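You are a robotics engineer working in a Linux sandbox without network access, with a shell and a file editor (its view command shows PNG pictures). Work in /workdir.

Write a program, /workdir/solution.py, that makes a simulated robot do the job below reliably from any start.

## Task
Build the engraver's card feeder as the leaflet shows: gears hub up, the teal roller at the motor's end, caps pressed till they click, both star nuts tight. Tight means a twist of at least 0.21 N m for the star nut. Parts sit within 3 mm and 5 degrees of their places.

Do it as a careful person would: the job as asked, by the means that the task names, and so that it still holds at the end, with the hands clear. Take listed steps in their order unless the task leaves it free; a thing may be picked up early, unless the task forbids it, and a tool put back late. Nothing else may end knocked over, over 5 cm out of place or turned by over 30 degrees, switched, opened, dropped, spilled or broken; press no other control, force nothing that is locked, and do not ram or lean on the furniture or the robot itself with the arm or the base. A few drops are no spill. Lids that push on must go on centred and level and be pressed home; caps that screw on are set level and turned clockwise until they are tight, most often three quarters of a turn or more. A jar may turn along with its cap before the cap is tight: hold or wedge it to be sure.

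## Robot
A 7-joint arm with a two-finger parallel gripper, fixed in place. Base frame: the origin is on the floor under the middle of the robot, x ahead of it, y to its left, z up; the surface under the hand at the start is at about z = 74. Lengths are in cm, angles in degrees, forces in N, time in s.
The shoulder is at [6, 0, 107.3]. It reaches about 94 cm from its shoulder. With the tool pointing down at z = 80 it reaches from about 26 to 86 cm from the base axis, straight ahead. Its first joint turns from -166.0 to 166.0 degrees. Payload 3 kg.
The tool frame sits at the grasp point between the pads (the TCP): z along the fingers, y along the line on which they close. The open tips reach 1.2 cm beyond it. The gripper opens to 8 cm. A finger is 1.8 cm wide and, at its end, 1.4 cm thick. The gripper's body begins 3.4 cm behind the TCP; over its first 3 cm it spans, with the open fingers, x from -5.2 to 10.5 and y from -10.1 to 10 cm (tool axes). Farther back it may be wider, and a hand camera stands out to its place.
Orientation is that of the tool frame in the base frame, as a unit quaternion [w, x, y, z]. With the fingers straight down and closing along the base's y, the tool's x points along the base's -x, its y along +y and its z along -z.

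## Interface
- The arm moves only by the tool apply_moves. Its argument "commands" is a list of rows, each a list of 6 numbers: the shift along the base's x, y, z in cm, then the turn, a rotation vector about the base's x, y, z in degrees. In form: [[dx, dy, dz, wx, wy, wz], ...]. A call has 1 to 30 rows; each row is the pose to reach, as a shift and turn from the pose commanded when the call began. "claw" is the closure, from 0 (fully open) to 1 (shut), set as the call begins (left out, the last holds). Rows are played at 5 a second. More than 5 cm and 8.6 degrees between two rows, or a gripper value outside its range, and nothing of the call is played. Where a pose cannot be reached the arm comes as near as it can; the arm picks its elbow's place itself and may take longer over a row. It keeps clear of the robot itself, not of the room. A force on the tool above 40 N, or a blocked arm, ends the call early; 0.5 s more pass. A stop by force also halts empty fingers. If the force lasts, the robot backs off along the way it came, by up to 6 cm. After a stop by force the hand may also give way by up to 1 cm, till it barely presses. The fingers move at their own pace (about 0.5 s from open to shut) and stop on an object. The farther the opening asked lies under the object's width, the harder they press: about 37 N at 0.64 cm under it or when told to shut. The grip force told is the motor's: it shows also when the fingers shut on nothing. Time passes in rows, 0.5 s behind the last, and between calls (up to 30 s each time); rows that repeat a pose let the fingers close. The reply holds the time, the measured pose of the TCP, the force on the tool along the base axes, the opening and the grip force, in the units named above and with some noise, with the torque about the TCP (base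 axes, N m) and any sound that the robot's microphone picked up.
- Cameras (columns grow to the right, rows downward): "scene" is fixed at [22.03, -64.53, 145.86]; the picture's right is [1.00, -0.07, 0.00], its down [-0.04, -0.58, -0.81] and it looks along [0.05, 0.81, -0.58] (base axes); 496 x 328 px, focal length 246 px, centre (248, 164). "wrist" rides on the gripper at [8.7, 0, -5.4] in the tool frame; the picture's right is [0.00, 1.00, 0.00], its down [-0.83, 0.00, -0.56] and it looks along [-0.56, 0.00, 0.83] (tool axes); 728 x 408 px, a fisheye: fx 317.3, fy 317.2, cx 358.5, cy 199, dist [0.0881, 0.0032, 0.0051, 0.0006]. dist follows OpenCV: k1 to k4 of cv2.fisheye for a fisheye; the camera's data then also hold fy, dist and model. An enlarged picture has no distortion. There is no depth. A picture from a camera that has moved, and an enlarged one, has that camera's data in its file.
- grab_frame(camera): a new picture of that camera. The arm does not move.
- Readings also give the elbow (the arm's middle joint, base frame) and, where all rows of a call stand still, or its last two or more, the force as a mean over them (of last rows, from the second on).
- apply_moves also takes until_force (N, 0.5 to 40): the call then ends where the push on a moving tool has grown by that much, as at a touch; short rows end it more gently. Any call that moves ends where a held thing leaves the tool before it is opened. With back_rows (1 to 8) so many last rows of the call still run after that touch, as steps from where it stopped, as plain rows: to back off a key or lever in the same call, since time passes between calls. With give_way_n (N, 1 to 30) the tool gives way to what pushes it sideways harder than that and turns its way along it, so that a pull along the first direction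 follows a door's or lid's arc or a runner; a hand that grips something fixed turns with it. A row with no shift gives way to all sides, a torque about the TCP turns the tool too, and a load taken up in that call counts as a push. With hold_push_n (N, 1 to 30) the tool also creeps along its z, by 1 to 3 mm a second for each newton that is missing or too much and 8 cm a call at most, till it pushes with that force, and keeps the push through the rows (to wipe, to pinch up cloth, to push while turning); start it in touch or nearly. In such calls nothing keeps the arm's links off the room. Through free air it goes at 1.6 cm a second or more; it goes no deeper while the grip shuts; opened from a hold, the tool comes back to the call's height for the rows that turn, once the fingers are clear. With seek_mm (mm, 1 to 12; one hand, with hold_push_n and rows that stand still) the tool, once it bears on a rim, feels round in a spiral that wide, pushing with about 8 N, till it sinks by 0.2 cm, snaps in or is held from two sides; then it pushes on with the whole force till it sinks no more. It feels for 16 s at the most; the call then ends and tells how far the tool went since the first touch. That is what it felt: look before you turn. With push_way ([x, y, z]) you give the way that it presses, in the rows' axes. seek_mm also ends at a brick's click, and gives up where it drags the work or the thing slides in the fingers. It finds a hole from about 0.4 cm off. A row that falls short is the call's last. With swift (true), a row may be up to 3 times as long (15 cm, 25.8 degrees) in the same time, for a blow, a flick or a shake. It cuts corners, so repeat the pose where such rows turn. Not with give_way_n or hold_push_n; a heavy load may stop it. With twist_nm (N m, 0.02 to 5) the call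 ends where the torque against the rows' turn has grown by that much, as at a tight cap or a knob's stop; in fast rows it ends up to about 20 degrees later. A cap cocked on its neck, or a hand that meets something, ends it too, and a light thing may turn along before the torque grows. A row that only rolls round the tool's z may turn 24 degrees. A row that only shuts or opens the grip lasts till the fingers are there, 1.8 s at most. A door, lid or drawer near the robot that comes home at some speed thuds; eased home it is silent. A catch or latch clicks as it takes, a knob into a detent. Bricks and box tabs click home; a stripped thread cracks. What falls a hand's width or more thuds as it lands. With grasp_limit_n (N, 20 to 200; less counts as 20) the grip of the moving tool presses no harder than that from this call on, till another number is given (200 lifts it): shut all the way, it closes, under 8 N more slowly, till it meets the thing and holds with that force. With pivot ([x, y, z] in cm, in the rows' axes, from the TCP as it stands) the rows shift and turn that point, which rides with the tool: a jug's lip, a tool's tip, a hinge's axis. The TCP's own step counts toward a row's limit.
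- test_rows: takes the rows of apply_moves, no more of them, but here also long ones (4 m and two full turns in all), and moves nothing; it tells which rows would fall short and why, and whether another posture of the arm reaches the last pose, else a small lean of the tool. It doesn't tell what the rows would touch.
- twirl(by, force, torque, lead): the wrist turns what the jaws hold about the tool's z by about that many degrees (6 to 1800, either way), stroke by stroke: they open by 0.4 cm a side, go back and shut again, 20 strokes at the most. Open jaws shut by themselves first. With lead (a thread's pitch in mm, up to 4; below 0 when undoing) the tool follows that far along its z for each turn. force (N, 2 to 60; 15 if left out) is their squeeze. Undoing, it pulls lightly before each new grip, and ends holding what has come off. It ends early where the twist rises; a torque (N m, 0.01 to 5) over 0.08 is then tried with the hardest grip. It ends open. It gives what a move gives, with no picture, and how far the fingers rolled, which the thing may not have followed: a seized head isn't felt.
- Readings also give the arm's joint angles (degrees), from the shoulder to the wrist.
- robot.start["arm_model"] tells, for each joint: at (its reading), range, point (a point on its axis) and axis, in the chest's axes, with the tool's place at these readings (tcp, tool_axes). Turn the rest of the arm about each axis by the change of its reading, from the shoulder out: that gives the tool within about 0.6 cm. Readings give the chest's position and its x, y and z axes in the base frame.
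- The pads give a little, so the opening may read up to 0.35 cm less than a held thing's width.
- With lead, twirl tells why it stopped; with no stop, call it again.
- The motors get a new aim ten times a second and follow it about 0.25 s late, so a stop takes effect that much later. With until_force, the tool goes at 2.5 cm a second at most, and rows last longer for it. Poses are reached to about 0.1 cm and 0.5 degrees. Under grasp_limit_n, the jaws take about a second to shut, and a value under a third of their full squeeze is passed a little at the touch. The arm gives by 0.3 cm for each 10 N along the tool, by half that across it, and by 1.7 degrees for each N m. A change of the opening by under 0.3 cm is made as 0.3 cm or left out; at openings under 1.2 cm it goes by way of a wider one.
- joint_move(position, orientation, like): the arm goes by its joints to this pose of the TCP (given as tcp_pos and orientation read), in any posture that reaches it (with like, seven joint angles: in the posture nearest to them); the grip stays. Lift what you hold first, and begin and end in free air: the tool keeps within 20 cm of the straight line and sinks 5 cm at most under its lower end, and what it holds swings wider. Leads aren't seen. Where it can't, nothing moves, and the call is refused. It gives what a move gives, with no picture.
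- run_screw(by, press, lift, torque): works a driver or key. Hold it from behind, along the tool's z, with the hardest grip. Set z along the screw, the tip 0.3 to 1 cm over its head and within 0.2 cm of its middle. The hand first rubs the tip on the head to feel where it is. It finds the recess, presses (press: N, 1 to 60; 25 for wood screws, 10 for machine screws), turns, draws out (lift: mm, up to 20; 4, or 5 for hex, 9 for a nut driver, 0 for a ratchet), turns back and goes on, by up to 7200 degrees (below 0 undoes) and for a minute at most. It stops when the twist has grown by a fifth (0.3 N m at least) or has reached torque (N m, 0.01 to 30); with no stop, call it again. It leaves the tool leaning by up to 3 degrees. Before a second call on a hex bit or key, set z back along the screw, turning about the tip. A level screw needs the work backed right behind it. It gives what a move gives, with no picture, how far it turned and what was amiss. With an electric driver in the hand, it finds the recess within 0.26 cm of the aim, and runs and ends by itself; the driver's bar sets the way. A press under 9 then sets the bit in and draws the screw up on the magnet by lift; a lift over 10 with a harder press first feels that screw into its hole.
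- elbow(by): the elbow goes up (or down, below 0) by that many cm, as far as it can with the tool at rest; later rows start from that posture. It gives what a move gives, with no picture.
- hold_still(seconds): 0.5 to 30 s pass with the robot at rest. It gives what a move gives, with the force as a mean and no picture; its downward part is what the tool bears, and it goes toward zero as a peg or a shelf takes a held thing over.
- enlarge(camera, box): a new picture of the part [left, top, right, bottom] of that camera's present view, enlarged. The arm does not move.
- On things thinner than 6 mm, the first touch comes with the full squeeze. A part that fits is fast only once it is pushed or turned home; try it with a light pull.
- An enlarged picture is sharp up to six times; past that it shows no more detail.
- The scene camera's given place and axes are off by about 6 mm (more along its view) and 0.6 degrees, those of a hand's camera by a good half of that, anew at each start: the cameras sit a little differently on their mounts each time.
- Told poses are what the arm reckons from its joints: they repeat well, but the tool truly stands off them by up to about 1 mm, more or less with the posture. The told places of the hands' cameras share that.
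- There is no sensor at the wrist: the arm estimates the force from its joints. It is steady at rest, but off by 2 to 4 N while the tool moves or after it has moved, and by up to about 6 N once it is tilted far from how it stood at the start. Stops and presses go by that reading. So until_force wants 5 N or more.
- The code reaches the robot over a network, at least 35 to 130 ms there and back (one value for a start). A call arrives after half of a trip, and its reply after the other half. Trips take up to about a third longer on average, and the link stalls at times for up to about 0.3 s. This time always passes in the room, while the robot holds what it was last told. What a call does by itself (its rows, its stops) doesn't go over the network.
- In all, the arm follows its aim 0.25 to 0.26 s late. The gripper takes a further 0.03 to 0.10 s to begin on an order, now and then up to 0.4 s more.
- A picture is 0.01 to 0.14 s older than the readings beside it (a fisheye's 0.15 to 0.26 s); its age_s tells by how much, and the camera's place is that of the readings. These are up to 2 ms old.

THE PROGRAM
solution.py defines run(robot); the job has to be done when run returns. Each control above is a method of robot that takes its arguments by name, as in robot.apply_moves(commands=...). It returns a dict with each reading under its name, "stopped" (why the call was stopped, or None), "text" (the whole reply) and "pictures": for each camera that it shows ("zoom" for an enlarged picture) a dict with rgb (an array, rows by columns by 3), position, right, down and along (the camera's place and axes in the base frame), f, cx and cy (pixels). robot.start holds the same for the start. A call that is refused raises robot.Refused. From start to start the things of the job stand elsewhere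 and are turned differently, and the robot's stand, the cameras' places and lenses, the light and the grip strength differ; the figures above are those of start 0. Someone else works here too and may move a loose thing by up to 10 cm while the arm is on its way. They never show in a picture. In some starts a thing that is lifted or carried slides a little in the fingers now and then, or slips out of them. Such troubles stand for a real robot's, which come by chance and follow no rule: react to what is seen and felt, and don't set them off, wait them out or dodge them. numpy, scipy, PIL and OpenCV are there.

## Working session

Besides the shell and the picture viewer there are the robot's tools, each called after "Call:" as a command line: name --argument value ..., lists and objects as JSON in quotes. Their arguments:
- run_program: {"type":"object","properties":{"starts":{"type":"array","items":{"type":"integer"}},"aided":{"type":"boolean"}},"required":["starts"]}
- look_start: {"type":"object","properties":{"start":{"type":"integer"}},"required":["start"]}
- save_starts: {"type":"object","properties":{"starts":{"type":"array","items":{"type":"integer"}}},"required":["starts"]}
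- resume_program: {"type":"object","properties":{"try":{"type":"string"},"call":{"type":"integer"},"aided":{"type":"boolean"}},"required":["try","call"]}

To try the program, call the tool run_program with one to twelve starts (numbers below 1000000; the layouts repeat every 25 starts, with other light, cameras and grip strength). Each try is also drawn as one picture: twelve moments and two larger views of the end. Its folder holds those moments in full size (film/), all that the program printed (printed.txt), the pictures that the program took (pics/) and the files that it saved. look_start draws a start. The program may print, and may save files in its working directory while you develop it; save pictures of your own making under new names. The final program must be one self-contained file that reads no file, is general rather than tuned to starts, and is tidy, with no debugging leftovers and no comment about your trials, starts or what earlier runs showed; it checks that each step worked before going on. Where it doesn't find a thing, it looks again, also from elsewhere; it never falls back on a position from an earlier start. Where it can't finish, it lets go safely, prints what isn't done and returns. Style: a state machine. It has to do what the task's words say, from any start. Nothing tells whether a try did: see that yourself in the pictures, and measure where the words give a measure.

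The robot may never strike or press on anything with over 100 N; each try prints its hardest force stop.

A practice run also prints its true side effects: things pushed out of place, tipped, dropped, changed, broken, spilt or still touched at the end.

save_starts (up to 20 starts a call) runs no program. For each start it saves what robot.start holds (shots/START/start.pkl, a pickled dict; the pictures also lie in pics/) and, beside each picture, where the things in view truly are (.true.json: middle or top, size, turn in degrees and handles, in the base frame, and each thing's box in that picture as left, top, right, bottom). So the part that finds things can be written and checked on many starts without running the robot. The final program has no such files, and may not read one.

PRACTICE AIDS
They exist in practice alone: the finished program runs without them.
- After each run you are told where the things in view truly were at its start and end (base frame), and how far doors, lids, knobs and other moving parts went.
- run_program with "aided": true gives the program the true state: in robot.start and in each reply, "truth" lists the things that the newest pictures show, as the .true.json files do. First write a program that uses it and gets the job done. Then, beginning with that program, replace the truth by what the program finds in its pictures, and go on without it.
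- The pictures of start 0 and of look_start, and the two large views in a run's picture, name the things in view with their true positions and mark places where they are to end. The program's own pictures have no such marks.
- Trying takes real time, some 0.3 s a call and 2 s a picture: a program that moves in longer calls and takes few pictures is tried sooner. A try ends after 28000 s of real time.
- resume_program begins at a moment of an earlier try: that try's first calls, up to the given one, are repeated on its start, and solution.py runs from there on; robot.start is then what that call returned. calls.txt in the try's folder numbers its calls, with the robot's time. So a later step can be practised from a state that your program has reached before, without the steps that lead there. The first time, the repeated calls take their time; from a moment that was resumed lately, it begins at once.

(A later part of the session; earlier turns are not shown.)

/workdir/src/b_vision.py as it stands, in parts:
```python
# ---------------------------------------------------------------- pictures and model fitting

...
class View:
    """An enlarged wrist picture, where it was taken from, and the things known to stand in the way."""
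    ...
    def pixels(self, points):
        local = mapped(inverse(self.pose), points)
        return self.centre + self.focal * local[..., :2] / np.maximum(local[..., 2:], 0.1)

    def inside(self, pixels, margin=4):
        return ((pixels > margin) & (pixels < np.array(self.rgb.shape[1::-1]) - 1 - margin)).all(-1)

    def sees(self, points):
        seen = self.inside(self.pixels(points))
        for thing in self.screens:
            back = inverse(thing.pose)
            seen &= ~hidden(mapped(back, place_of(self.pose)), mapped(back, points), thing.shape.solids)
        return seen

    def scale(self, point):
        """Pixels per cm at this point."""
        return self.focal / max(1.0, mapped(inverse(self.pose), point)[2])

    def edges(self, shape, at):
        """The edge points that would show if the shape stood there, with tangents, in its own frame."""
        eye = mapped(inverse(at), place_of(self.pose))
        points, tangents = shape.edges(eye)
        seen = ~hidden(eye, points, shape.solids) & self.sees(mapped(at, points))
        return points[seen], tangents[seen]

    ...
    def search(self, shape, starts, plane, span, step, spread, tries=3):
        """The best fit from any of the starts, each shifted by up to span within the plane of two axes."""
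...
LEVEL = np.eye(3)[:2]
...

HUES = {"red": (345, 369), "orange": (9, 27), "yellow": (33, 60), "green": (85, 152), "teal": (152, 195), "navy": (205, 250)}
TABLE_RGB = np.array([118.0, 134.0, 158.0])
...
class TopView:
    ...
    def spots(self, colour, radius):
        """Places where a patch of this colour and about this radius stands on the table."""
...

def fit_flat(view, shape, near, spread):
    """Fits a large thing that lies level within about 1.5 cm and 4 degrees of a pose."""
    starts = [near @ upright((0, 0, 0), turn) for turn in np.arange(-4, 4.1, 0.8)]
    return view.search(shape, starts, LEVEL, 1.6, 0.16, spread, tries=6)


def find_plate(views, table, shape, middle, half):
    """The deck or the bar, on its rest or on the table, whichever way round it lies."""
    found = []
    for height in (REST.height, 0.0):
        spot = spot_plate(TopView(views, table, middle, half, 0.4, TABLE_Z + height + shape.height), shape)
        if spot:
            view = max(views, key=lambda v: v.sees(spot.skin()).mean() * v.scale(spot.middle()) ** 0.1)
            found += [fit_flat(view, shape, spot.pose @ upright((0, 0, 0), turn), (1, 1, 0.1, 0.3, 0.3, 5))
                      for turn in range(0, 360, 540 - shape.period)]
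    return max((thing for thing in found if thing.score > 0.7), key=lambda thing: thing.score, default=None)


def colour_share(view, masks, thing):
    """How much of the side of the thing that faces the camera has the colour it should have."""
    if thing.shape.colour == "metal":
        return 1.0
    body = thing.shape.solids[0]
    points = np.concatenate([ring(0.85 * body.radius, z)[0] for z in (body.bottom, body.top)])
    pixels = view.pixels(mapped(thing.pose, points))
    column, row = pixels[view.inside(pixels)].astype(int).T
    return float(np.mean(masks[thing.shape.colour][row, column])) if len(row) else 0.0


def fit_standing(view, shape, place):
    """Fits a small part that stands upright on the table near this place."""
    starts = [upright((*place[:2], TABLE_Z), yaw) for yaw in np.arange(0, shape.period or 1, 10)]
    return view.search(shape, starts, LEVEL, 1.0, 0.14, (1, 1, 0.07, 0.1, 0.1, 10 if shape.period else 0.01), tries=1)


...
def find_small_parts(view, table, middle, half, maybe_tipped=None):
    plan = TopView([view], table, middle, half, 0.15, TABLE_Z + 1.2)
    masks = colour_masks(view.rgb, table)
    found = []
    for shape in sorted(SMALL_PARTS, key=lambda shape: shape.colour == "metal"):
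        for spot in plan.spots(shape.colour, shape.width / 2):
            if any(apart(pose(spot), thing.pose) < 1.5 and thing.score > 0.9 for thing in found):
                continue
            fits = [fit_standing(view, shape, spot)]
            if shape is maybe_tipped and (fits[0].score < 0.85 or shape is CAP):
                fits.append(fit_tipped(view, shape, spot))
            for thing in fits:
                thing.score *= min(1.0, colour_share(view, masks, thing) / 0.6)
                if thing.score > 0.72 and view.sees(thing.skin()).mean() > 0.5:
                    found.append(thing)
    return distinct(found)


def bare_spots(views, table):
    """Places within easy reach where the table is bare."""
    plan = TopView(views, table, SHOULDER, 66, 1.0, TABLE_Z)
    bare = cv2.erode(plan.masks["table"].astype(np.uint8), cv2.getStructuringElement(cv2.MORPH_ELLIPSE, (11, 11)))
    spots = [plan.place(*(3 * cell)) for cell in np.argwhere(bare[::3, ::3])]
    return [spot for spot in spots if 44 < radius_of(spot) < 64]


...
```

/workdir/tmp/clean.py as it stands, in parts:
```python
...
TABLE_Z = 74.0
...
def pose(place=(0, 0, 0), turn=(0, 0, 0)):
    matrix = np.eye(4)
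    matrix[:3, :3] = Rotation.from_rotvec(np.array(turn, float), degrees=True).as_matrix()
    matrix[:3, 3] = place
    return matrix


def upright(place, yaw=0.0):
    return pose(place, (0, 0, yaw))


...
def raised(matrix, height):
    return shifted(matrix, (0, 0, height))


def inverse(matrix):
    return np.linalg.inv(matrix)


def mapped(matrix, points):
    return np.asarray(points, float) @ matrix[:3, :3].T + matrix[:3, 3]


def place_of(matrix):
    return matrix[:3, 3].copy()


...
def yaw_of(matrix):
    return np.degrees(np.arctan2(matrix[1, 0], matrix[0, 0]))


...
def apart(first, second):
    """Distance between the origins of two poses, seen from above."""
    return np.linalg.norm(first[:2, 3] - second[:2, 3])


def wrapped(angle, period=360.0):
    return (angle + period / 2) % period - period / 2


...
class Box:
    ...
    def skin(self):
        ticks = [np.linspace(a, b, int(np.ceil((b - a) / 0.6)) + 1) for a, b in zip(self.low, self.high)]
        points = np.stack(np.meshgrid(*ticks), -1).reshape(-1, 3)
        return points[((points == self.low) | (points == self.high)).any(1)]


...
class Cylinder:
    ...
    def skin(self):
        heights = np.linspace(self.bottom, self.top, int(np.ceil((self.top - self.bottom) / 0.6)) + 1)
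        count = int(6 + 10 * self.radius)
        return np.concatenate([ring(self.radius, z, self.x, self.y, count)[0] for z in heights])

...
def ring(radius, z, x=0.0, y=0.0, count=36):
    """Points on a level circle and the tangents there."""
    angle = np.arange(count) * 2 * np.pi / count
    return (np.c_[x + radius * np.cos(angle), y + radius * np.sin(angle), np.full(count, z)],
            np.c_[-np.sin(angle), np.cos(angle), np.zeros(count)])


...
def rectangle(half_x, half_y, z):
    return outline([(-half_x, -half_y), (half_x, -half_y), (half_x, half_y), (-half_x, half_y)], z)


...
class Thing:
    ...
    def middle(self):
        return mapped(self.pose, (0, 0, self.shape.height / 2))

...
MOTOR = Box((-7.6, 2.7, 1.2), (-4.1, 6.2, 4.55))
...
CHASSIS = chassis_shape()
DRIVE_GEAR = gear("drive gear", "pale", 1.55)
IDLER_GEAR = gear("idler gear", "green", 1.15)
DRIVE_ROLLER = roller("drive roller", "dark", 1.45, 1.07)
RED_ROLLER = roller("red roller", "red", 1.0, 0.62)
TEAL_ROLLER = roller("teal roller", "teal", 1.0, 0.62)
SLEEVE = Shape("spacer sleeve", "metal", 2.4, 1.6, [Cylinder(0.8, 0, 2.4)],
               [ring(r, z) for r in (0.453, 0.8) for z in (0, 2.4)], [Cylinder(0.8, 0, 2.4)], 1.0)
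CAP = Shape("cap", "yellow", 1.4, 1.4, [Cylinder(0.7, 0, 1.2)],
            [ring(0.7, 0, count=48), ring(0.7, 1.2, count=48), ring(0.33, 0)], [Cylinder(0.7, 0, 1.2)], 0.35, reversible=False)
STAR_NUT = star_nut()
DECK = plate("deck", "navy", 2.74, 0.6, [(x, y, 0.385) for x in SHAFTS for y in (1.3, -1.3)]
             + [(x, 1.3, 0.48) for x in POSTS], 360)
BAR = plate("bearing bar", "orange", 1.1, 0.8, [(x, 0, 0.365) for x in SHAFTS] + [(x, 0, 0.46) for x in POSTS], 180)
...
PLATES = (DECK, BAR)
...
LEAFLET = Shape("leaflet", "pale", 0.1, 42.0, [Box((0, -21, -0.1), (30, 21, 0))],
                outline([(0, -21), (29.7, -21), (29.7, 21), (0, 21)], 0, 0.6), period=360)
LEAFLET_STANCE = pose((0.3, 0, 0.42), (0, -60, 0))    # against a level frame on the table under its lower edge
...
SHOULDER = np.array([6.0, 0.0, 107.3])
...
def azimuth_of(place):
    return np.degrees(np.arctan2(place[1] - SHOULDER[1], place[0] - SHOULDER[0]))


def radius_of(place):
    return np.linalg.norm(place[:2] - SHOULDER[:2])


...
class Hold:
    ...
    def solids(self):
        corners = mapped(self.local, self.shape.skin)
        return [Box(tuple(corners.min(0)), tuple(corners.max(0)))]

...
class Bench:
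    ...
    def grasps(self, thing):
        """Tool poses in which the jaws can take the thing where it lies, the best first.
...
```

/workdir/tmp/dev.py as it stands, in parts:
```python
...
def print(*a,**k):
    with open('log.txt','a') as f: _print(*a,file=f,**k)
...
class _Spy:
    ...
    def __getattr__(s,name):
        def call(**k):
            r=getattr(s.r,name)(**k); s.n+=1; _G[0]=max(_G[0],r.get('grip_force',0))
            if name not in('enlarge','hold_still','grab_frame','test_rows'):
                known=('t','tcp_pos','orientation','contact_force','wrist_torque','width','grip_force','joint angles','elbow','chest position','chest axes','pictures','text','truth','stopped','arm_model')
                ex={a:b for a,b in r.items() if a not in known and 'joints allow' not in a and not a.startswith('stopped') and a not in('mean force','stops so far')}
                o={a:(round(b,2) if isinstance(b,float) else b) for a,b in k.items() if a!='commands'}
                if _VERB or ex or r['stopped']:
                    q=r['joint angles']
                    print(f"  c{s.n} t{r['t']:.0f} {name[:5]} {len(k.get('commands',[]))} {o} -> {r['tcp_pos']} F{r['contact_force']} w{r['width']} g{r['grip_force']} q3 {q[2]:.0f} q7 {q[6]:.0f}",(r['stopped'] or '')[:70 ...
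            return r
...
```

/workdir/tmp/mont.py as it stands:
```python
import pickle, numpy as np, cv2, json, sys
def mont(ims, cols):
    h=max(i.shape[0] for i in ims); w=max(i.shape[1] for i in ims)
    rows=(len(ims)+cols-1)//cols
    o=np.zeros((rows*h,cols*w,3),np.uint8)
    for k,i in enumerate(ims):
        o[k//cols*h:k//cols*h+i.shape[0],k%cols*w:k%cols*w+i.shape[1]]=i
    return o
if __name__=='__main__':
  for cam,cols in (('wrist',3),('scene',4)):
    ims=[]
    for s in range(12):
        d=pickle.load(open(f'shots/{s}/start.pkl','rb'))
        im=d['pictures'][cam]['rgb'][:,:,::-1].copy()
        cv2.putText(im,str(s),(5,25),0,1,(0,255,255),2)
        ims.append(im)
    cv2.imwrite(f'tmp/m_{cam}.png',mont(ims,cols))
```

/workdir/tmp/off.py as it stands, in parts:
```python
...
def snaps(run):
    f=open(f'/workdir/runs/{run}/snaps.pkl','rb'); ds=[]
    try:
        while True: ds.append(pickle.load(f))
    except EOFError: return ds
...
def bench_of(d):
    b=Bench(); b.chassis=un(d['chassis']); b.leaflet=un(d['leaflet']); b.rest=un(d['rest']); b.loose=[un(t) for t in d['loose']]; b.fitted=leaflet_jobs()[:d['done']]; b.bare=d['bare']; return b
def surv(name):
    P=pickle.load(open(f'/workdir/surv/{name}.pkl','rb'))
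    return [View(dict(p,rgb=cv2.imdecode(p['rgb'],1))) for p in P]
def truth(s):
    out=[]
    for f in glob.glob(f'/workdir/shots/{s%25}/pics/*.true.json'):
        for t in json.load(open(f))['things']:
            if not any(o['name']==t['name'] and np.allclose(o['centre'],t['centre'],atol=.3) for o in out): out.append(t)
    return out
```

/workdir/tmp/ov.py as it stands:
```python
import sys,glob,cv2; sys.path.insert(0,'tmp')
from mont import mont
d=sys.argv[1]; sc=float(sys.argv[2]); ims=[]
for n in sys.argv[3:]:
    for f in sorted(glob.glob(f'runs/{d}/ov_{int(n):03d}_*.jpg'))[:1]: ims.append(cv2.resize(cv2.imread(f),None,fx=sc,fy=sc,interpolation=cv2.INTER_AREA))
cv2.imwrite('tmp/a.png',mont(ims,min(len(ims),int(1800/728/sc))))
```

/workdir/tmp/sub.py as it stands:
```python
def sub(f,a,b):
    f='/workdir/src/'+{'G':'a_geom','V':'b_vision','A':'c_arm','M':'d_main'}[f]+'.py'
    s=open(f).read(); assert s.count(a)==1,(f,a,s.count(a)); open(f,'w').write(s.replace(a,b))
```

```bash
cd /workdir && grep -E "^loose" runs/023_start2/log.txt | cut -c1-900; awk '/CHOOSE cap at the motor/,0' runs/023_start2/log.txt | grep -E "small|CHOOSE|held" | head -24 | cut -c1-150; awk '/CHOOSE bearing/,0' runs/023_start4/log.txt | head -24 | cut -c1-200
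```

```text
loose 20 [('cap', [85.0, 13.2, 74.0]), ('cap', [89.3, 19.8, 74.0]), ('cap', [71.2, 23.2, 74.0]), ('star nut', [85.5, 5.4, 74.0]), ('drive gear', [33.9, 33.7, 74.0]), ('red roller', [79.1, -6.5, 74.0]), ('drive roller', [62.0, -8.4, 74.0]), ('drive roller', [60.1, -1.2, 74.0]), ('red roller', [54.7, 13.0, 74.0]), ('teal roller', [64.1, 2.0, 74.0]), ('drive roller', [76.5, 13.6, 74.0]), ('star nut', [85.5, -4.6, 74.0]), ('drive gear', [36.6, 63.4, 74.0]), ('drive gear', [41.0, 38.2, 74.0]), ('spacer sleeve', [67.6, -6.3, 74.0]), ('idler gear', [25.5, 37.9, 74.0]), ('idler gear', [26.1, 47.6, 74.0]), ('spacer sleeve', [69.4, -18.6, 74.0]), ('deck', [44.4, 51.4, 75.4]), ('bearing bar', [50.6, 56.1, 75.4])]
CHOOSE cap at the motor's end c323
   v69 small cap 1.00
   v71 held cap 0.93 [45.52 21.56 82.82] yaw 71.0 lean 0.2 local [0.064 0.004 1.588] exp [ 0.031 -0.     1.561]
CHOOSE cap in the middle c351
   v74 small cap 1.00, cap 1.00
   v76 held cap 0.81 [50.96 23.18 82.92] yaw 65.8 lean 0.1 local [0.079 0.006 1.547] exp [0.049 0.    1.565]
CHOOSE cap at the far end c379
   v79 small 
   v80 small 
   v81 small cap 1.00
   v82 small cap 1.00, star nu 0.99, star nu 0.95
   v83 small 
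   v84 small 
CHOOSE cap at the far end c398
   v85 small 
   v86 small star nu 0.95, star nu 0.91
   v87 small cap 1.00, star nu 0.99, star nu 0.98
   v88 small 
   v89 small 
   v90 small 
CHOOSE cap at the far end c416
   v91 small drive g 0.78
   v92 small 
   v93 small 
CHOOSE bearing bar c405
LOCATE  c405
  c406 t582 apply 8 {'claw': 0.0} -> [42.16, 72.83, 93.26] F[0.7, 1.4, -0.6] w8.0 g0.1 q3 27 q7 -64  
   v86 small 
   v86 plate bearing bar 1.00 [43.66 70.78 75.34] yaw 124.9 lean 0.1
GRASP  c408
  c409 t589 apply 22 {'claw': 0.55} -> [42.14, 72.75, 86.74] F[1.4, 1.3, 1.3] w3.59 g0.1 q3 2 q7 22  {'out of reach, approached as far as the arm can': 'row 12 (row 12: the arm is stretched; short by 
  c410 t590 apply 1 {} -> [42.17, 72.69, 88.79] F[0.8, -0.8, 0.5] w3.59 g0.0 q3 2 q7 22  
  c411 t590 apply 14 {'claw': 0.55} -> [42.07, 72.52, 88.36] F[2.4, 0.7, 3.0] w3.59 g0.1 q3 1 q7 25  {'out of reach, approached as far as the arm can': 'row 1 (row 1: the arm is stretched; short by 0.
  c412 t591 apply 1 {} -> [42.08, 72.48, 90.48] F[-0.1, -0.1, 1.0] w3.59 g0.0 q3 1 q7 25  
LOCATE  c412
  c413 t596 apply 12 {'claw': 0.0} -> [42.22, 72.89, 93.21] F[2.2, 2.3, 0.8] w8.0 g0.1 q3 24 q7 -66  
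   v87 small 
   v87 plate bearing bar 1.00 [43.66 70.79 75.34] yaw 124.9 lean 0.1
GRASP  c415
  c416 t604 apply 22 {'claw': 0.55} -> [42.11, 72.81, 86.8] F[1.0, 0.7, 0.8] w3.56 g0.0 q3 -0 q7 22  {'out of reach, approached as far as the arm can': 'row 12 (row 12: the arm is stretched; short by 
  c417 t604 apply 1 {} -> [42.11, 72.84, 88.76] F[1.1, 1.8, -0.9] w3.56 g0.0 q3 -0 q7 22  
  c418 t605 apply 14 {'claw': 0.55} -> [42.12, 72.63, 88.6] F[0.5, 0.5, 1.8] w3.56 g0.0 q3 -0 q7 23  {'out of reach, approached as far as the arm can': 'row 1 (row 1: the arm is stretched; short by 0.
  c419 t607 apply 1 {} -> [42.05, 72.59, 90.63] F[2.2, 1.8, 0.1] w3.56 g0.1 q3 -0 q7 23  
LOCATE  c419
  c420 t611 apply 12 {'claw': 0.0} -> [42.24, 72.96, 93.29] F[0.4, 2.1, -0.3] w8.0 g0.0 q3 22 q7 -67  
   v88 small 
   v88 plate bearing bar 1.00 [43.66 70.80 75.37] yaw 124.9 lean 0.1
GRASP  c422
```

Call:
save_starts --starts '[45,46,47,48,49,50,51,52,53,54,55,56,57,58,59,60,61,62,63,64]'

```text
shots/45: start.pkl, pics/000_scene.true.json, pics/000_wrist.true.json
shots/46: start.pkl, pics/000_scene.true.json, pics/000_wrist.true.json
shots/47: start.pkl, pics/000_scene.true.json, pics/000_wrist.true.json
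shots/48: start.pkl, pics/000_scene.true.json, pics/000_wrist.true.json
shots/49: start.pkl, pics/000_scene.true.json, pics/000_wrist.true.json
shots/50: start.pkl, pics/000_scene.true.json, pics/000_wrist.true.json
shots/51: start.pkl, pics/000_scene.true.json, pics/000_wrist.true.json
shots/52: start.pkl, pics/000_scene.true.json, pics/000_wrist.true.json
shots/53: start.pkl, pics/000_scene.true.json, pics/000_wrist.true.json
shots/54: start.pkl, pics/000_scene.true.json, pics/000_wrist.true.json
shots/55: start.pkl, pics/000_scene.true.json, pics/000_wrist.true.json
shots/56: start.pkl, pics/000_scene.true.json, pics/000_wrist.true.json
shots/57: start.pkl, pics/000_scene.true.json, pics/000_wrist.true.json
shots/58: start.pkl, pics/000_scene.true.json, pics/000_wrist.true.json
shots/59: start.pkl, pics/000_scene.true.json, pics/000_wrist.true.json
shots/60: start.pkl, pics/000_scene.true.json, pics/000_wrist.true.json
shots/61: start.pkl, pics/000_scene.true.json, pics/000_wrist.true.json
shots/62: start.pkl, pics/000_scene.true.json, pics/000_wrist.true.json
shots/63: start.pkl, pics/000_scene.true.json, pics/000_wrist.true.json
shots/64: start.pkl, pics/000_scene.true.json, pics/000_wrist.true.json
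```

```bash
cd /workdir/tmp && cat > t2.py <<'E'
from off import *
d=snaps('023_start2')[-1]; b=bench_of(d)
for t in b.loose:
    print(t.shape.name,np.round(place_of(t.pose),1),'r',round(radius_of(place_of(t.pose)),1),'in leaflet frame',np.round(mapped(inverse(b.leaflet.pose@inverse(LEAFLET_STANCE)),place_of(t.pose)),1),len(b.grasps(t)))
print(place_of(b.leaflet.pose),yaw_of(b.leaflet.pose))
for run in sorted(glob.glob('../runs/02[23]_start*')):
    ds=[x for x in snaps(run[8:]) if x['state']=='CHOOSE']
    if not ds: continue
    b=bench_of(ds[0]); o=[]
    for t in b.loose:
        L=mapped(inverse(b.leaflet.pose@inverse(LEAFLET_STANCE)),place_of(t.pose)); r=radius_of(place_of(t.pose))
        if t.shape not in PLATES and (r>79 or L[0]>-6 and abs(L[1])<28): o.append(f"{t.shape.name[-6:]} r{r:.0f} L({L[0]:.1f},{L[1]:.0f}) g{len(b.grasps(t))}")
    print(run[8:],'; '.join(o))
E
python3 t2.py; python3 ov.py 2>/dev/null; cd ..; python3 tmp/ov.py 023_start2 0.8 82 74
```

```text
drive gear [-60.8  65.8  74. ] r 93.8 in leaflet frame [-91.4  96.5   0.3] 0
cap [89.3 19.7 74. ] r 85.6 in leaflet frame [  5.1 -27.3  -0.1] 0
star nut [85.5  5.3 74. ] r 79.7 in leaflet frame [ -6.2 -37.   -0. ] 14
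star nut [85.4 -4.6 74. ] r 79.6 in leaflet frame [-12.  -45.1  -0. ] 15
bearing bar [50.6 56.1 75.4] r 71.7 in leaflet frame [-5.7 24.6  1.4] 16
[69.64666818 39.35218367 74.41091804] 35.131930109431295
022_start0 cap r82 L(3.5,-26) g15
022_start22 roller r71 L(-5.3,-20) g25; cap r84 L(9.0,-34) g14
022_start8 cap r81 L(-6.8,-22) g16; cap r78 L(-5.1,-9) g16; e gear r77 L(-3.9,19) g13
023_start12 cap r73 L(-3.5,-21) g23
023_start19 cap r83 L(4.4,-26) g8; sleeve r75 L(-3.1,1) g16
023_start2 cap r80 L(-2.1,-30) g20; cap r86 L(5.2,-27) g0; ar nut r80 L(-6.2,-37) g14; ar nut r80 L(-11.9,-45) g15
023_start22 roller r71 L(-5.3,-15) g18; cap r84 L(9.0,-29) g2
023_start4 e gear r84 L(-9.5,45) g15
023_start5 cap r80 L(-10.2,-39) g20; cap r72 L(-4.5,-0) g18; ar nut r88 L(-1.8,-40) g1
023_start8 cap r81 L(-6.8,-22) g16; cap r78 L(-5.1,-9) g15; e gear r77 L(-3.9,19) g13
023_start9 cap r71 L(-3.4,-26) g21
```

View /workdir/tmp/a.png

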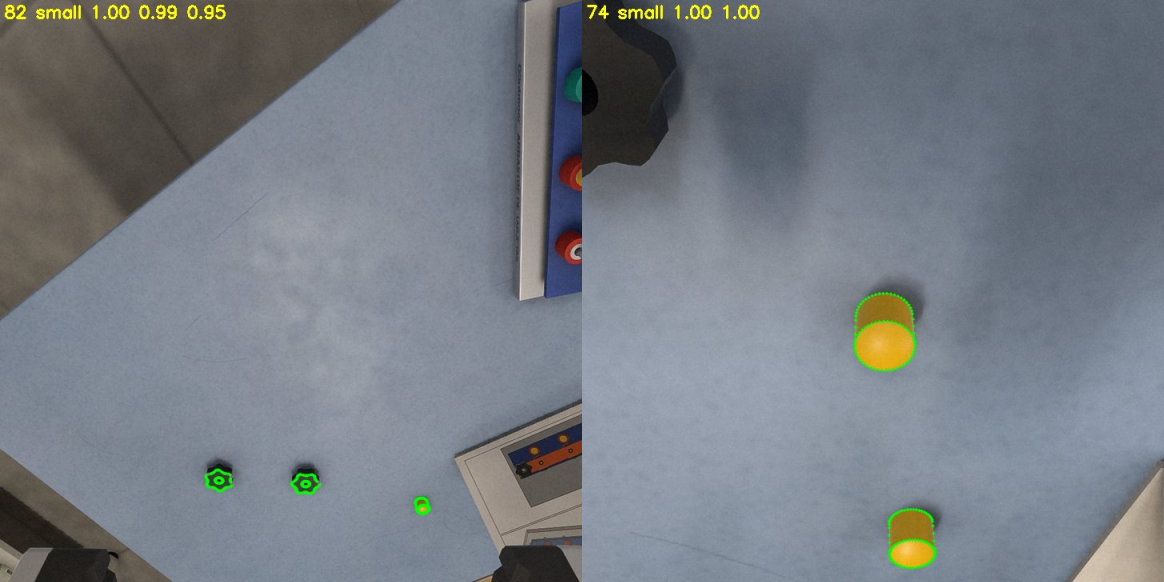

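```bash
cd /workdir/tmp && sed -i 's#shots/{s%25}/pics#shots/{s if glob.glob(f"/workdir/shots/{s}") else s%25}/pics#' off.py && python3 - <<'E'
s=open('off.py').read()
s=s.replace('''f'/workdir/shots/{s if glob.glob(f"/workdir/shots/{s}") else s%25}/pics/*.true.json\'''','''f'/workdir/shots/{s if s<65 else s%25}/pics/*.true.json\'''')
open('off.py','w').write(s)
E
cat > t3.py <<'E'
from off import *
for k in (2,5,8):
    print([[ (t['centre'],t['yaw']) for t in truth(s) if t['name']=='bearing bar'][0] for s in (k,k+25,k+50)])
ims=[]
for s in range(25,65):
    im=cv2.imread(f'/workdir/shots/{s}/pics/000_wrist.png')[:260,130:600]; im=cv2.resize(im,None,fx=.48,fy=.48,interpolation=cv2.INTER_AREA); cv2.putText(im,str(s),(2,12),0,.4,(0,255,255),1); ims.append(im)
cv2.imwrite('a.png',mont(ims,8))
d=pickle.load(open('/workdir/shots/27/start.pkl','rb')); print({k:v for k,v in d.items() if k not in('pictures','text','arm_model')})
print([pickle.load(open(f'/workdir/shots/{s}/start.pkl','rb'))['chest position'] for s in range(25,35)])
E
python3 t3.py
```

```text
[([50.5, 56.2, 75.8], -53.0), ([50.5, 56.2, 75.8], -53.0), ([50.5, 56.2, 75.8], -53.0)]
[([37.5, 70.4, 75.8], -42.0), ([37.5, 70.4, 75.8], -42.0), ([37.5, 70.4, 75.8], -42.0)]
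[([33.4, 79.6, 75.8], -41.0), ([33.3, 79.6, 75.8], -41.0), ([33.3, 79.6, 75.8], -41.0)]
{'stopped': None, 't': 0.0, 'tcp_pos': [39.06, 14.53, 104.53], 'orientation': [0.001, 0.0, 1.0, 0.001], 'contact_force': [0.0, 0.0, 0.0], 'wrist_torque': [0.0, 0.0, 0.0], 'width': 8.0, 'grip_force': 0.1, 'joint angles': [22.3, -31.8, 1.3, 153.7, 0.9, 58.1, 23.0], 'elbow': [-3.02, -3.49, 138.5], 'chest position': [0.0, -0.01, 107.31], 'chest axes': [[1.0, 0.0, 0.0], [0.0, 1.0, 0.0], [0.0, 0.0, 1.0]]}
[[-0.01, -0.01, 107.3], [-0.01, 0.01, 107.3], [0.0, -0.01, 107.31], [0.0, 0.0, 107.28], [-0.01, 0.01, 107.31], [0.01, -0.01, 107.3], [-0.01, -0.01, 107.3], [0.01, -0.0, 107.31], [-0.01, 0.0, 107.3], [-0.0, 0.0, 107.32]]
```

View /workdir/tmp/a.png

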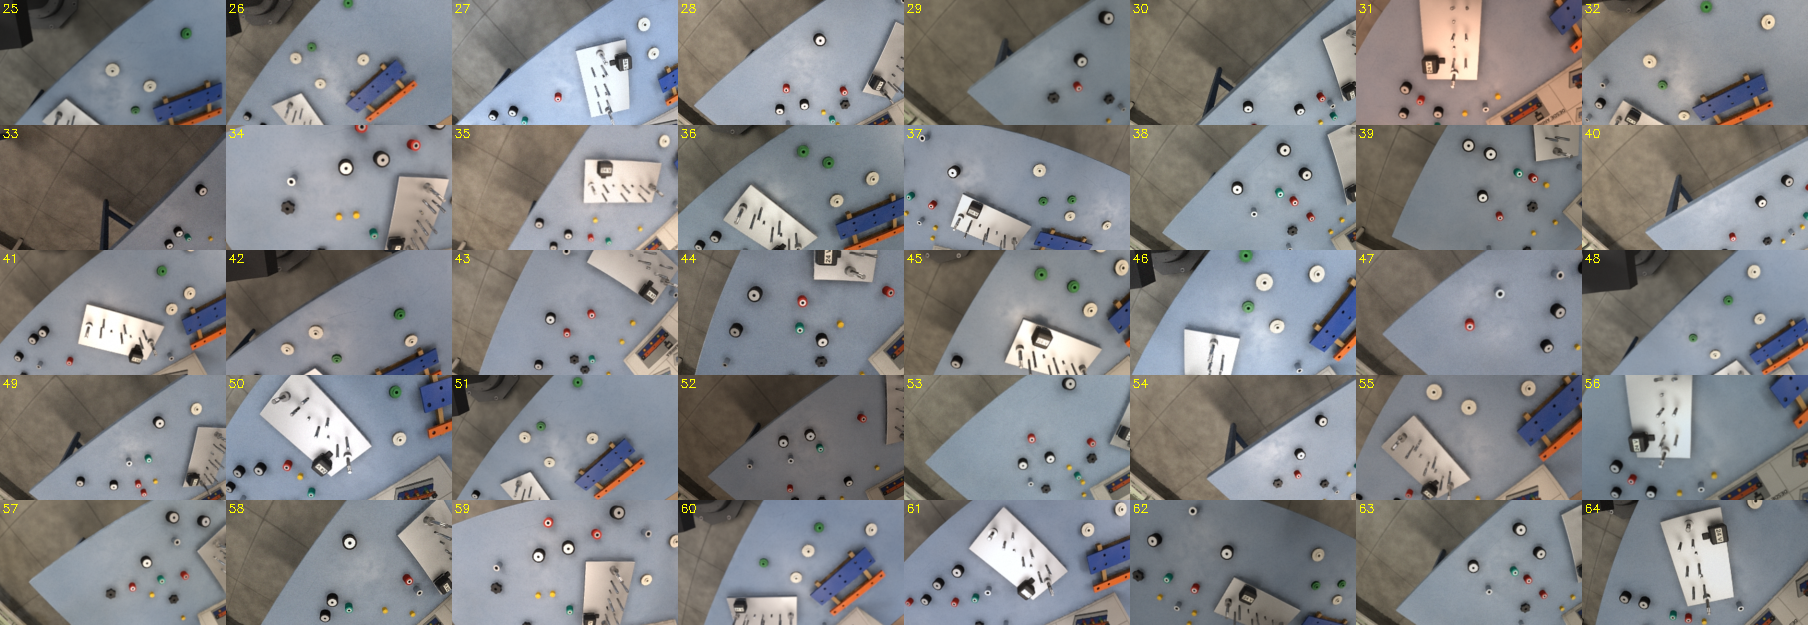

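```bash
cd /workdir/tmp; cat >> off.py <<'E'
NM={'drive gear':DRIVE_GEAR,'pinch roller':RED_ROLLER,'bearing bar':BAR,'shaft cap':CAP,'drive roller':DRIVE_ROLLER,'idler gear':IDLER_GEAR,'feeder chassis':CHASSIS,'spacer sleeve':SLEEVE,'cleaning roller':TEAL_ROLLER,'feeder deck':DECK,'star nut':STAR_NUT}
def true_things(s):
    out=[]
    for k in range(s%25,65,25):
        for t in truth(k):
            if t['name'] in NM:
                th=Thing(NM[t['name']],upright((*t['centre'][:2],t['foot_top_z'][0]),t['yaw']))
                if not any(apart(o.pose,th.pose)<.5 for o in out): out.append(th)
    return out
def start_view(s):
    p=pickle.load(open(f'/workdir/shots/{s}/start.pkl','rb'))['pictures']['wrist']
    K=np.array([[p['f'],0,p['cx']],[0,p['fy'],p['cy']],[0,0,1.]]); N=np.array([[340,0,320],[0,340,205],[0,0,1.]])
    im=cv2.fisheye.undistortImage(np.ascontiguousarray(p['rgb']),K,np.array(p['dist']),Knew=N,new_size=(640,300))
    return View(dict(p,rgb=im,f=340.,cx=320.,cy=205.))
E
cat > t4.py <<'E'
from off import *
from collections import defaultdict
R=defaultdict(list)
for s in range(65):
    v=start_view(s); T=true_things(s)
    for t in T:
        if t.shape is CHASSIS: continue
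        if v.inside(v.pixels(t.skin()),12).mean()<1 or v.scale(t.middle())<6.5: continue
        if t.shape in PLATES: pts=mapped(t.pose,[(x,0,t.shape.height) for x in (-8,-3,3,8)]); gp=mapped(t.pose,ring(14,-1.4)[0])
        else:
            b=t.shape.solids[0]; pts=mapped(t.pose,np.concatenate([ring(0.85*b.radius,z)[0] for z in (b.bottom,b.top)])); gp=mapped(t.pose,ring(4,0)[0])
            f=fit_standing(v,t.shape,place_of(t.pose)); 
            if f.score<.7: continue
            pts=pts+place_of(f.pose)-place_of(t.pose)
        def samp(P):
            px=v.pixels(P); c,r=px[v.inside(px)].round().astype(int).T; return v.rgb[r,c].astype(np.float32)+2
        g=np.median(samp(gp),0); c=samp(pts)
        hsv=cv2.cvtColor((c*TABLE_RGB/g/255).astype(np.float32)[None],cv2.COLOR_RGB2HSV)[0]
        k=hsv[:,1]>=np.median(hsv[:,1]); h=(hsv[k,0]+40)%360-40
        R[t.shape.name].append((np.median(h),np.percentile(hsv[:,1],40),np.median(c[:,1])/g[1],np.median(np.log(c[:,2]/c[:,0]))-np.log(g[2]/g[0]),np.log(g[2]/g[0]),g[1]))
np.set_printoptions(precision=2,suppress=True,linewidth=200)
for k,a in R.items():
    a=np.array(a); print(f"{k:14}",len(a),*[f"{n} {np.percentile(a[:,i],(0,3,50,97,100))}" for i,n in enumerate(('hue','sat','bri','blu'))])
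a=np.concatenate([np.array(a) for a in R.values()]); print(np.percentile(a[:,4:],(0,3,50,97,100),axis=0).T)
E
python3 t4.py
```

```text
drive gear     28 hue [ 33.95  36.9   47.07 180.49 197.49] sat [0.01 0.02 0.04 0.08 0.09] bri [1.01 1.3  1.44 1.51 1.52] blu [-0.39 -0.38 -0.34 -0.27 -0.26]
drive roller   119 hue [211.41 213.73 218.51 226.05 230.91] sat [0.03 0.05 0.09 0.17 0.18] bri [0.22 0.24 0.35 0.54 0.59] blu [-0.28 -0.25 -0.17 -0.08 -0.06]
teal roller    33 hue [175.5  175.61 178.35 182.33 182.41] sat [0.42 0.43 0.49 0.56 0.56] bri [0.67 0.67 0.86 0.95 0.97] blu [0.33 0.33 0.45 0.59 0.63]
red roller     68 hue [-4.17 -2.    1.3   3.77  4.1 ] sat [0.29 0.33 0.45 0.59 0.63] bri [0.34 0.35 0.42 0.57 0.64] blu [-1.38 -1.29 -0.9  -0.69 -0.62]
spacer sleeve  48 hue [211.41 214.07 216.32 217.66 217.89] sat [0.11 0.11 0.15 0.21 0.22] bri [0.79 0.81 0.95 1.39 1.45] blu [-0.15 -0.15 -0.06 -0.01  0.02]
star nut       1 hue [217.13 217.13 217.13 217.13 217.13] sat [0.14 0.14 0.14 0.14 0.14] bri [0.5 0.5 0.5 0.5 0.5] blu [-0.11 -0.11 -0.11 -0.11 -0.11]
idler gear     19 hue [129.04 129.17 131.8  136.58 136.86] sat [0.33 0.33 0.41 0.47 0.47] bri [0.74 0.74 0.79 0.83 0.83] blu [-0.16 -0.16 -0.14 -0.1  -0.09]
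cap            12 hue [45.16 45.34 46.53 48.63 49.13] sat [0.3  0.32 0.38 0.44 0.45] bri [0.86 0.87 0.98 1.11 1.12] blu [-0.98 -0.97 -0.82 -0.73 -0.71]
deck           6 hue [223.26 223.39 225.4  226.45 226.5 ] sat [0.5  0.5  0.55 0.65 0.65] bri [0.51 0.52 0.6  0.66 0.66] blu [0.44 0.44 0.54 0.76 0.77]
bearing bar    3 hue [13.58 13.87 18.49 19.97 20.07] sat [0.39 0.4  0.6  0.72 0.73] bri [0.81 0.81 0.82 0.87 0.87] blu [-1.61 -1.59 -1.28 -0.84 -0.81]
[[ -0.2   -0.01   0.12   0.26   0.32]
 [ 99.5  111.   149.   193.92 210.  ]]
```

```bash
cd /workdir/tmp && cp -r ../src src_v2 && python3 - <<'E'
from sub import sub
s=open('/workdir/src/b_vision.py').read()
a=s.index('HUES = {'); b=s.index('def fit_flat(')
new='''# from hue, to hue, least saturation
HUES = {"red": (345, 369, 0.3), "orange": (9, 27, 0.38), "yellow": (37, 60, 0.27), "green": (85, 154, 0.25),
        "teal": (154, 193, 0.33), "navy": (205, 250, 0.44)}
TABLE_RGB = np.array([118.0, 134.0, 158.0])


def colour_masks(rgb, table):
    """Which pixels have each of the kit's colours, once the light is evened out by the table's colour in it."""
    gain = ((rgb + 2.0) / (table + 2.0)).astype(np.float32)
    hue, saturation, _ = cv2.split(cv2.cvtColor(gain * TABLE_RGB.astype(np.float32), cv2.COLOR_RGB2HSV))
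    masks = {name: ((hue - low) % 360 < high - low) & (saturation > least) & (gain.max(-1) > 0.25)
             for name, (low, high, least) in HUES.items()}
    plain = ~np.any(list(masks.values()), 0)
    bluish = gain[..., 2] > 0.85 * gain[..., 0]
    masks["table"] = plain & bluish & (gain[..., 1] > 0.4)
    masks["dark"] = plain & (gain[..., 1] < 0.6)
    masks["pale"] = plain & ~bluish & ~masks["dark"]
    masks["metal"] = np.abs(np.log(gain)).max(-1) > 0.18
    return masks


class TopView:
    """Pictures redrawn as a plan of the level plane at height z."""

    def __init__(self, views, middle, half, cell, z):
        self.cell, self.z = cell, z
        self.origin = np.array(middle[:2], float) - half
        ticks = np.arange(0, 2 * half, cell)
        points = np.stack(np.broadcast_arrays(self.origin[0] + ticks, self.origin[1] + ticks[:, None], z), -1)
        self.rgb = np.zeros(points.shape, np.uint8)
        nearest = np.full(points.shape[:2], np.inf)
        for view in views:
            coarse = points[::4, ::4]
            seen = view.sees(coarse.reshape(-1, 3)).reshape(coarse.shape[:2]).astype(np.uint8)
            seen = cv2.resize(seen, None, fx=4, fy=4, interpolation=cv2.INTER_NEAREST)[:len(ticks), :len(ticks)]
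            pixels = view.pixels(points).astype(np.float32)
            off_centre = np.where(seen, np.abs(pixels[..., 0] - view.centre[0]), 1e6)
            better = off_centre < nearest
            image = cv2.GaussianBlur(view.rgb, (0, 0), max(0.6, 0.6 * cell * view.scale((*middle[:2], z))))
            self.rgb[better] = cv2.remap(image, pixels, None, cv2.INTER_LINEAR, borderMode=cv2.BORDER_REPLICATE)[better]
            nearest[better] = off_centre[better]
        self.seen = nearest < 1e6

    @cached_property
    def ground(self):
        """The plan without its small things."""
        small = cv2.resize(self.rgb, None, fx=self.cell / 0.8, fy=self.cell / 0.8, interpolation=cv2.INTER_AREA)
        return cv2.resize(cv2.medianBlur(small, 11), self.rgb.shape[1::-1])

    def masks(self, table):
        return {name: mask & self.seen for name, mask in colour_masks(self.rgb, table).items()}

    def place(self, row, column):
        return np.r_[self.origin + self.cell * np.array([column, row]), self.z]

    def share(self, mask, inner, outer):
        """How much of a ring around each cell the mask covers."""
        ticks = np.arange(-int(outer / self.cell), int(outer / self.cell) + 1) * self.cell
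        distance = np.hypot(ticks, ticks[:, None])
        kernel = ((distance >= inner) & (distance <= outer)).astype(np.float32)
        return cv2.filter2D(mask.astype(np.float32), -1, kernel / kernel.sum())

    def patches(self, mask, radius):
        """The middle cells of the mask's patches of about this radius."""
        merit = self.share(mask, 0, radius + 0.2) - self.share(mask, radius + 0.8, radius + 1.6)
        merit = cv2.GaussianBlur(merit, (0, 0), 0.3 / self.cell)
        return (merit == cv2.dilate(merit, np.ones((int(2 / self.cell) | 1,) * 2))) & (merit > 0.17)

    def match(self, pattern, yaws):
        """Where a pattern of weighted fields (mask, rectangles, weight) fits best, and how well (up to 1)."""
        reach = max(np.hypot(max(abs(r[0]), abs(r[1])), max(abs(r[2]), abs(r[3]))) for _, rs, _ in pattern for r in rs)
        ticks = np.arange(-int(reach / self.cell), int(reach / self.cell) + 1) * self.cell
        offsets = np.stack(np.broadcast_arrays(ticks, ticks[:, None], 0.0), -1)
        best = -np.inf, None
        for yaw in yaws:
            x, y, _ = np.moveaxis(mapped(upright((0, 0, 0), -yaw), offsets), -1, 0)
            merit = 0
            for mask, rectangles, weight in pattern:
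                kernel = np.any([(x >= x0) & (x <= x1) & (y >= y0) & (y <= y1) for x0, x1, y0, y1 in rectangles], 0)
                merit = merit + cv2.filter2D(mask.astype(np.float32), -1, (weight * kernel / kernel.sum()).astype(np.float32),
                                             borderType=cv2.BORDER_CONSTANT)
            peak = np.unravel_index(merit.argmax(), merit.shape)
            if merit[peak] > best[0]:
                best = merit[peak], upright(self.place(*peak), yaw)
        return best[1], best[0] / sum(max(weight, 0) for _, _, weight in pattern)

    def match_finely(self, pattern, first_yaw, last_yaw):
        rough, _ = self.match(pattern, np.arange(first_yaw, last_yaw, 6))
        return self.match(pattern, yaw_of(rough) + np.arange(-4, 5, 1))


def border(half_x, half_y, gap, width):
    x0, y0, x1, y1 = half_x + gap, half_y + gap, half_x + gap + width, half_y + gap + width
    return [(-x1, -x0, -y1, y1), (x0, x1, -y1, y1), (-x1, x1, -y1, -y0), (-x1, x1, y0, y1)]


def spot_chassis(view):
    """The place in the view that looks most like the outline of the chassis with its dark motor."""
    plan = TopView([view], *view.area(), 0.4, TABLE_Z + 1.2)
    shade = np.log(plan.rgb.astype(np.float32) + 10)
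    step = cv2.morphologyEx(shade, cv2.MORPH_GRADIENT, np.ones((3, 3))).max(-1)
    edges = np.clip(step / 0.09 - 0.3, 0, 1) * plan.seen
    dark = plan.rgb[..., 1] < 0.5 * cv2.dilate(plan.ground[..., 1], np.ones((15, 15)))
    motor = (MOTOR.low[0], MOTOR.high[0], MOTOR.low[1], MOTOR.high[1])
    pattern = [(edges, border(11, 6.2, -0.25, 0.5), 1.0), (edges, border(11, 6.2, 1.6, 1.0), -0.5),
               (edges, [(-1, 8, 3.5, 5)], -0.2), (dark & plan.seen, [motor], 0.3)]
    at, merit = plan.match_finely(pattern, 0, 360)
    return Thing(CHASSIS, raised(at, TABLE_Z - plan.z), merit)


def find_chassis(views):
    """The chassis and the colour of the table around it, or None."""
    for spot, view in sorted(((spot_chassis(view), view) for view in views), key=lambda pair: -pair[0].score):
        for turn in (0, 180):
            fit = fit_flat(view, CHASSIS, spot.pose @ upright((0, 0, 0), turn), (1, 1, 0.5, 0.5, 0.5, 5))
            if fit.score > 0.6:
                around = np.concatenate([points for points, _ in rectangle(16, 11, 0)])
                return fit, np.median(view.colours(mapped(fit.pose, around)), 0)
    return None


def spot_leaflet(views, table, middle):
    """Roughly where the leaflet stands: near this place, facing the robot."""
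    plan = TopView(views, middle, 45, 0.5, TABLE_Z + 0.7)
    bare = plan.masks(table)["table"]
    pattern = [(plan.seen & ~bare, [(0, 2.5, -21, 21)], 1.0), (bare, [(-2.5, -0.2, -21, 21)], 1.0),
               (bare, [(-1, 2.5, -26, -23)], 0.5), (bare, [(-1, 2.5, 23, 26)], 0.5)]
    at, merit = plan.match_finely(pattern, azimuth_of(middle) - 40, azimuth_of(middle) + 41)
    return Thing(LEAFLET, raised(at, TABLE_Z - plan.z) @ LEAFLET_STANCE, merit)


def fit_leaflet(view, near):
    foot = near @ inverse(LEAFLET_STANCE)
    starts = [foot @ upright((0, aside, 0), turn) @ LEAFLET_STANCE for aside in (0, -6, 6) for turn in (0, -1, 1, -2, 2)]
    return view.search(LEAFLET, starts, LEVEL, 3.3, 0.3, (0.3, 1, 0.3, 1, 1, 1), tries=6)


def spot_plate(plan, table, shape):
    mask, half = plan.masks(table)[shape.colour], shape.width / 2
    if mask.sum() * plan.cell ** 2 < 8 * shape.width:
        return None
    pattern = [(mask, [(-10.2, 10.2, -half, half)], 1.0), (mask, border(10.2, half, 0.2, 1.2), -1.0)]
    at, merit = plan.match_finely(pattern, 0, 180)
    return Thing(shape, raised(at, -shape.height), merit) if merit > 0.5 else None


'''
s=s[:a]+new+s[b:]
open('/workdir/src/b_vision.py','w').write(s)
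sub('V',"spot_plate(TopView(views, table, middle, half, 0.4, TABLE_Z + height + shape.height), shape)","spot_plate(TopView(views, middle, half, 0.4, TABLE_Z + height + shape.height), table, shape)")
sub('V','''def colour_share(view, masks, thing):''','''def colour_share(view, table, thing):''')
sub('V','''    pixels = view.pixels(mapped(thing.pose, points))
    column, row = pixels[view.inside(pixels)].astype(int).T
    return float(np.mean(masks[thing.shape.colour][row, column])) if len(row) else 0.0
''','''    colours = view.colours(mapped(thing.pose, points))
    return float(np.mean(colour_masks(colours[None], table)[thing.shape.colour])) if len(colours) else 0.0
''')
sub('V','''    plan = TopView([view], table, middle, half, 0.15, TABLE_Z + 1.2)
    masks = colour_masks(view.rgb, table)
''','''    plan = TopView([view], middle, half, 0.15, TABLE_Z + 1.2)
    masks = plan.masks(plan.ground)
    on_table = plan.share(plan.masks(table)["table"], 2.0, 4.0) > 0.3
''')
sub('V','''        for spot in plan.spots(shape.colour, shape.width / 2):
''','''        for row, column in np.argwhere(plan.patches(masks[shape.colour], shape.width / 2) & on_table):
            spot = plan.place(row, column)
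''')
sub('V',"colour_share(view, masks, thing)","colour_share(view, plan.ground[row, column], thing)")
sub('V','''    plan = TopView(views, table, SHOULDER, 66, 1.0, TABLE_Z)
    bare = cv2.erode(plan.masks["table"].astype''','''    plan = TopView(views, SHOULDER, 76, 1.0, TABLE_Z)
    bare = cv2.erode(plan.masks(table)["table"].astype''')
sub('V','''    def edges(self, shape, at):
        """The edge points''','''    def colours(self, points):
        pixels = self.pixels(points)
        column, row = np.round(pixels[self.inside(pixels)]).astype(int).T
        return self.smooth[row, column]

    def area(self):
        """The middle and the half width of the part of the table that is in view."""
        size = np.array(self.rgb.shape[1::-1])
        ray = self.pose[:3, :3] @ np.r_[(size / 2 - self.centre) / self.focal, 1]
        depth = (TABLE_Z - self.pose[2, 3]) / ray[2]
        return place_of(self.pose) + 1.3 * depth * ray, 0.75 * depth * size.max() / self.focal

    def edges(self, shape, at):
        """The edge points''')
E
cat > t5.py <<'E'
from off import *
import os
def rep(name,V,s):
    T=[t for t in true_things(s) if t.shape is CHASSIS][0]
    vis=max(v.inside(v.pixels(T.skin())).mean() for v in V)
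    if vis<.9: return
    t0=time.time(); sp=sorted([spot_chassis(v) for v in V],key=lambda t:-t.score); r=find_chassis(V)
    ok=lambda t: apart(t.pose,T.pose)<2.5
    print(name,f"v{vis:.2f}",' '.join(f"{t.score:.2f}{'*' if ok(t) else ''}" for t in sp[:4]),'->',r and f"{r[0].score:.2f} e{apart(r[0].pose,T.pose):.1f} {wrapped(yaw_of(r[0].pose)-yaw_of(T.pose)):.0f}",end=' | ')
for f in sorted(glob.glob('../surv/*.pkl')):
    n=os.path.basename(f)[:-4]; rep(n,surv(n),int(n.split('_')[0]))
print()
for s in range(65): rep(s,[start_view(s)],s)
E
time python3 t5.py
```

```text
10_0 v1.00 0.82* 0.64 0.59 0.57 -> 0.97 e0.3 -0 | 10_1 v0.99 0.80* 0.80* 0.59 0.56 -> 0.99 e0.2 -0 | 10_2 v1.00 0.84* 0.64* 0.63 0.54 -> 0.98 e0.2 -0 | 12_0 v1.00 0.78* 0.60 0.56 0.56 -> 0.97 e0.6 -0 | 19_0 v1.00 0.86* 0.69 0.65 0.64 -> 0.98 e0.5 -1 | 19_1 v1.00 0.82* 0.64 0.64 0.58 -> 0.98 e0.4 -1 | 1_0 v1.00 0.87* 0.69 0.63 0.61 -> 0.98 e0.4 -0 | 1_1 v1.00 0.86* 0.72* 0.71 0.65 -> 0.96 e0.5 -1 | 1_2 v1.00 0.90* 0.83* 0.64 0.64 -> 0.97 e0.5 -0 | 22_0 v1.00 0.82* 0.74* 0.70 0.65 -> 0.96 e0.4 0 | 2_0 v1.00 0.88* 0.84* 0.64 0.59 -> 0.96 e0.0 0 | 4_0 v1.00 0.83* 0.64 0.63 0.61 -> 0.94 e0.2 -0 | 5_0 v1.00 0.87* 0.67 0.66 0.63 -> 0.97 e0.3 -1 | 6_0 v0.98 0.68* 0.61 0.60 0.56 -> 0.92 e1.4 -1 | 6_1 v0.95 0.67* 0.61 0.61 0.59 -> 0.99 e1.5 -1 | 6_2 v0.98 0.74* 0.65 0.61 0.58 -> 0.92 e1.4 -1 | 7_0 v1.00 0.78* 0.78* 0.65 0.62 -> 0.99 e0.8 -0 | 8_0 v1.00 0.76* 0.71 0.67 0.66 -> 0.89 e0.4 0 | 9_0 v1.00 0.81* 0.68 0.65 0.65* -> 0.99 e0.5 -1 | 
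3 v1.00 0.79* -> 0.86 e0.5 -0 | 4 v0.99 0.79* -> 0.89 e0.3 -0 | 12 v0.95 0.62* -> 0.89 e0.3 -1 | 13 v0.97 0.81* -> 0.91 e0.6 0 | 16 v1.00 0.86* -> 0.93 e0.4 -0 | 17 v1.00 0.88* -> 0.96 e0.8 -1 | 19 v1.00 0.84* -> 0.92 e0.5 -1 | 21 v1.00 0.88* -> 0.86 e0.3 1 | 22 v1.00 0.77* -> 0.91 e0.4 0 | 27 v1.00 0.86* -> 0.92 e0.5 -0 | 34 v0.98 0.73* -> 0.88 e0.4 -0 | 35 v1.00 0.78* -> 0.89 e0.4 -0 | 36 v0.98 0.77* -> 0.91 e0.7 -0 | 37 v1.00 0.76* -> 0.89 e0.3 -0 | 41 v1.00 0.88* -> 0.91 e0.4 -0 | 45 v0.99 0.83* -> 0.94 e0.2 -1 | 49 v0.98 0.73* -> 0.88 e0.2 -0 | 50 v0.96 0.78* -> 0.94 e0.3 1 | 55 v1.00 0.78* -> 0.88 e0.8 -1 | 59 v0.99 0.70* -> 0.89 e0.4 -0 | 60 v1.00 0.75* -> 0.86 e0.4 -0 | 61 v1.00 0.79* -> 0.94 e0.4 -0 | 62 v0.96 0.74* -> 0.89 e0.1 -0 | 64 v0.99 0.73* -> 0.94 e0.2 1 | 
real	2m50.877s
user	2m50.233s
sys	0m0.951s
```

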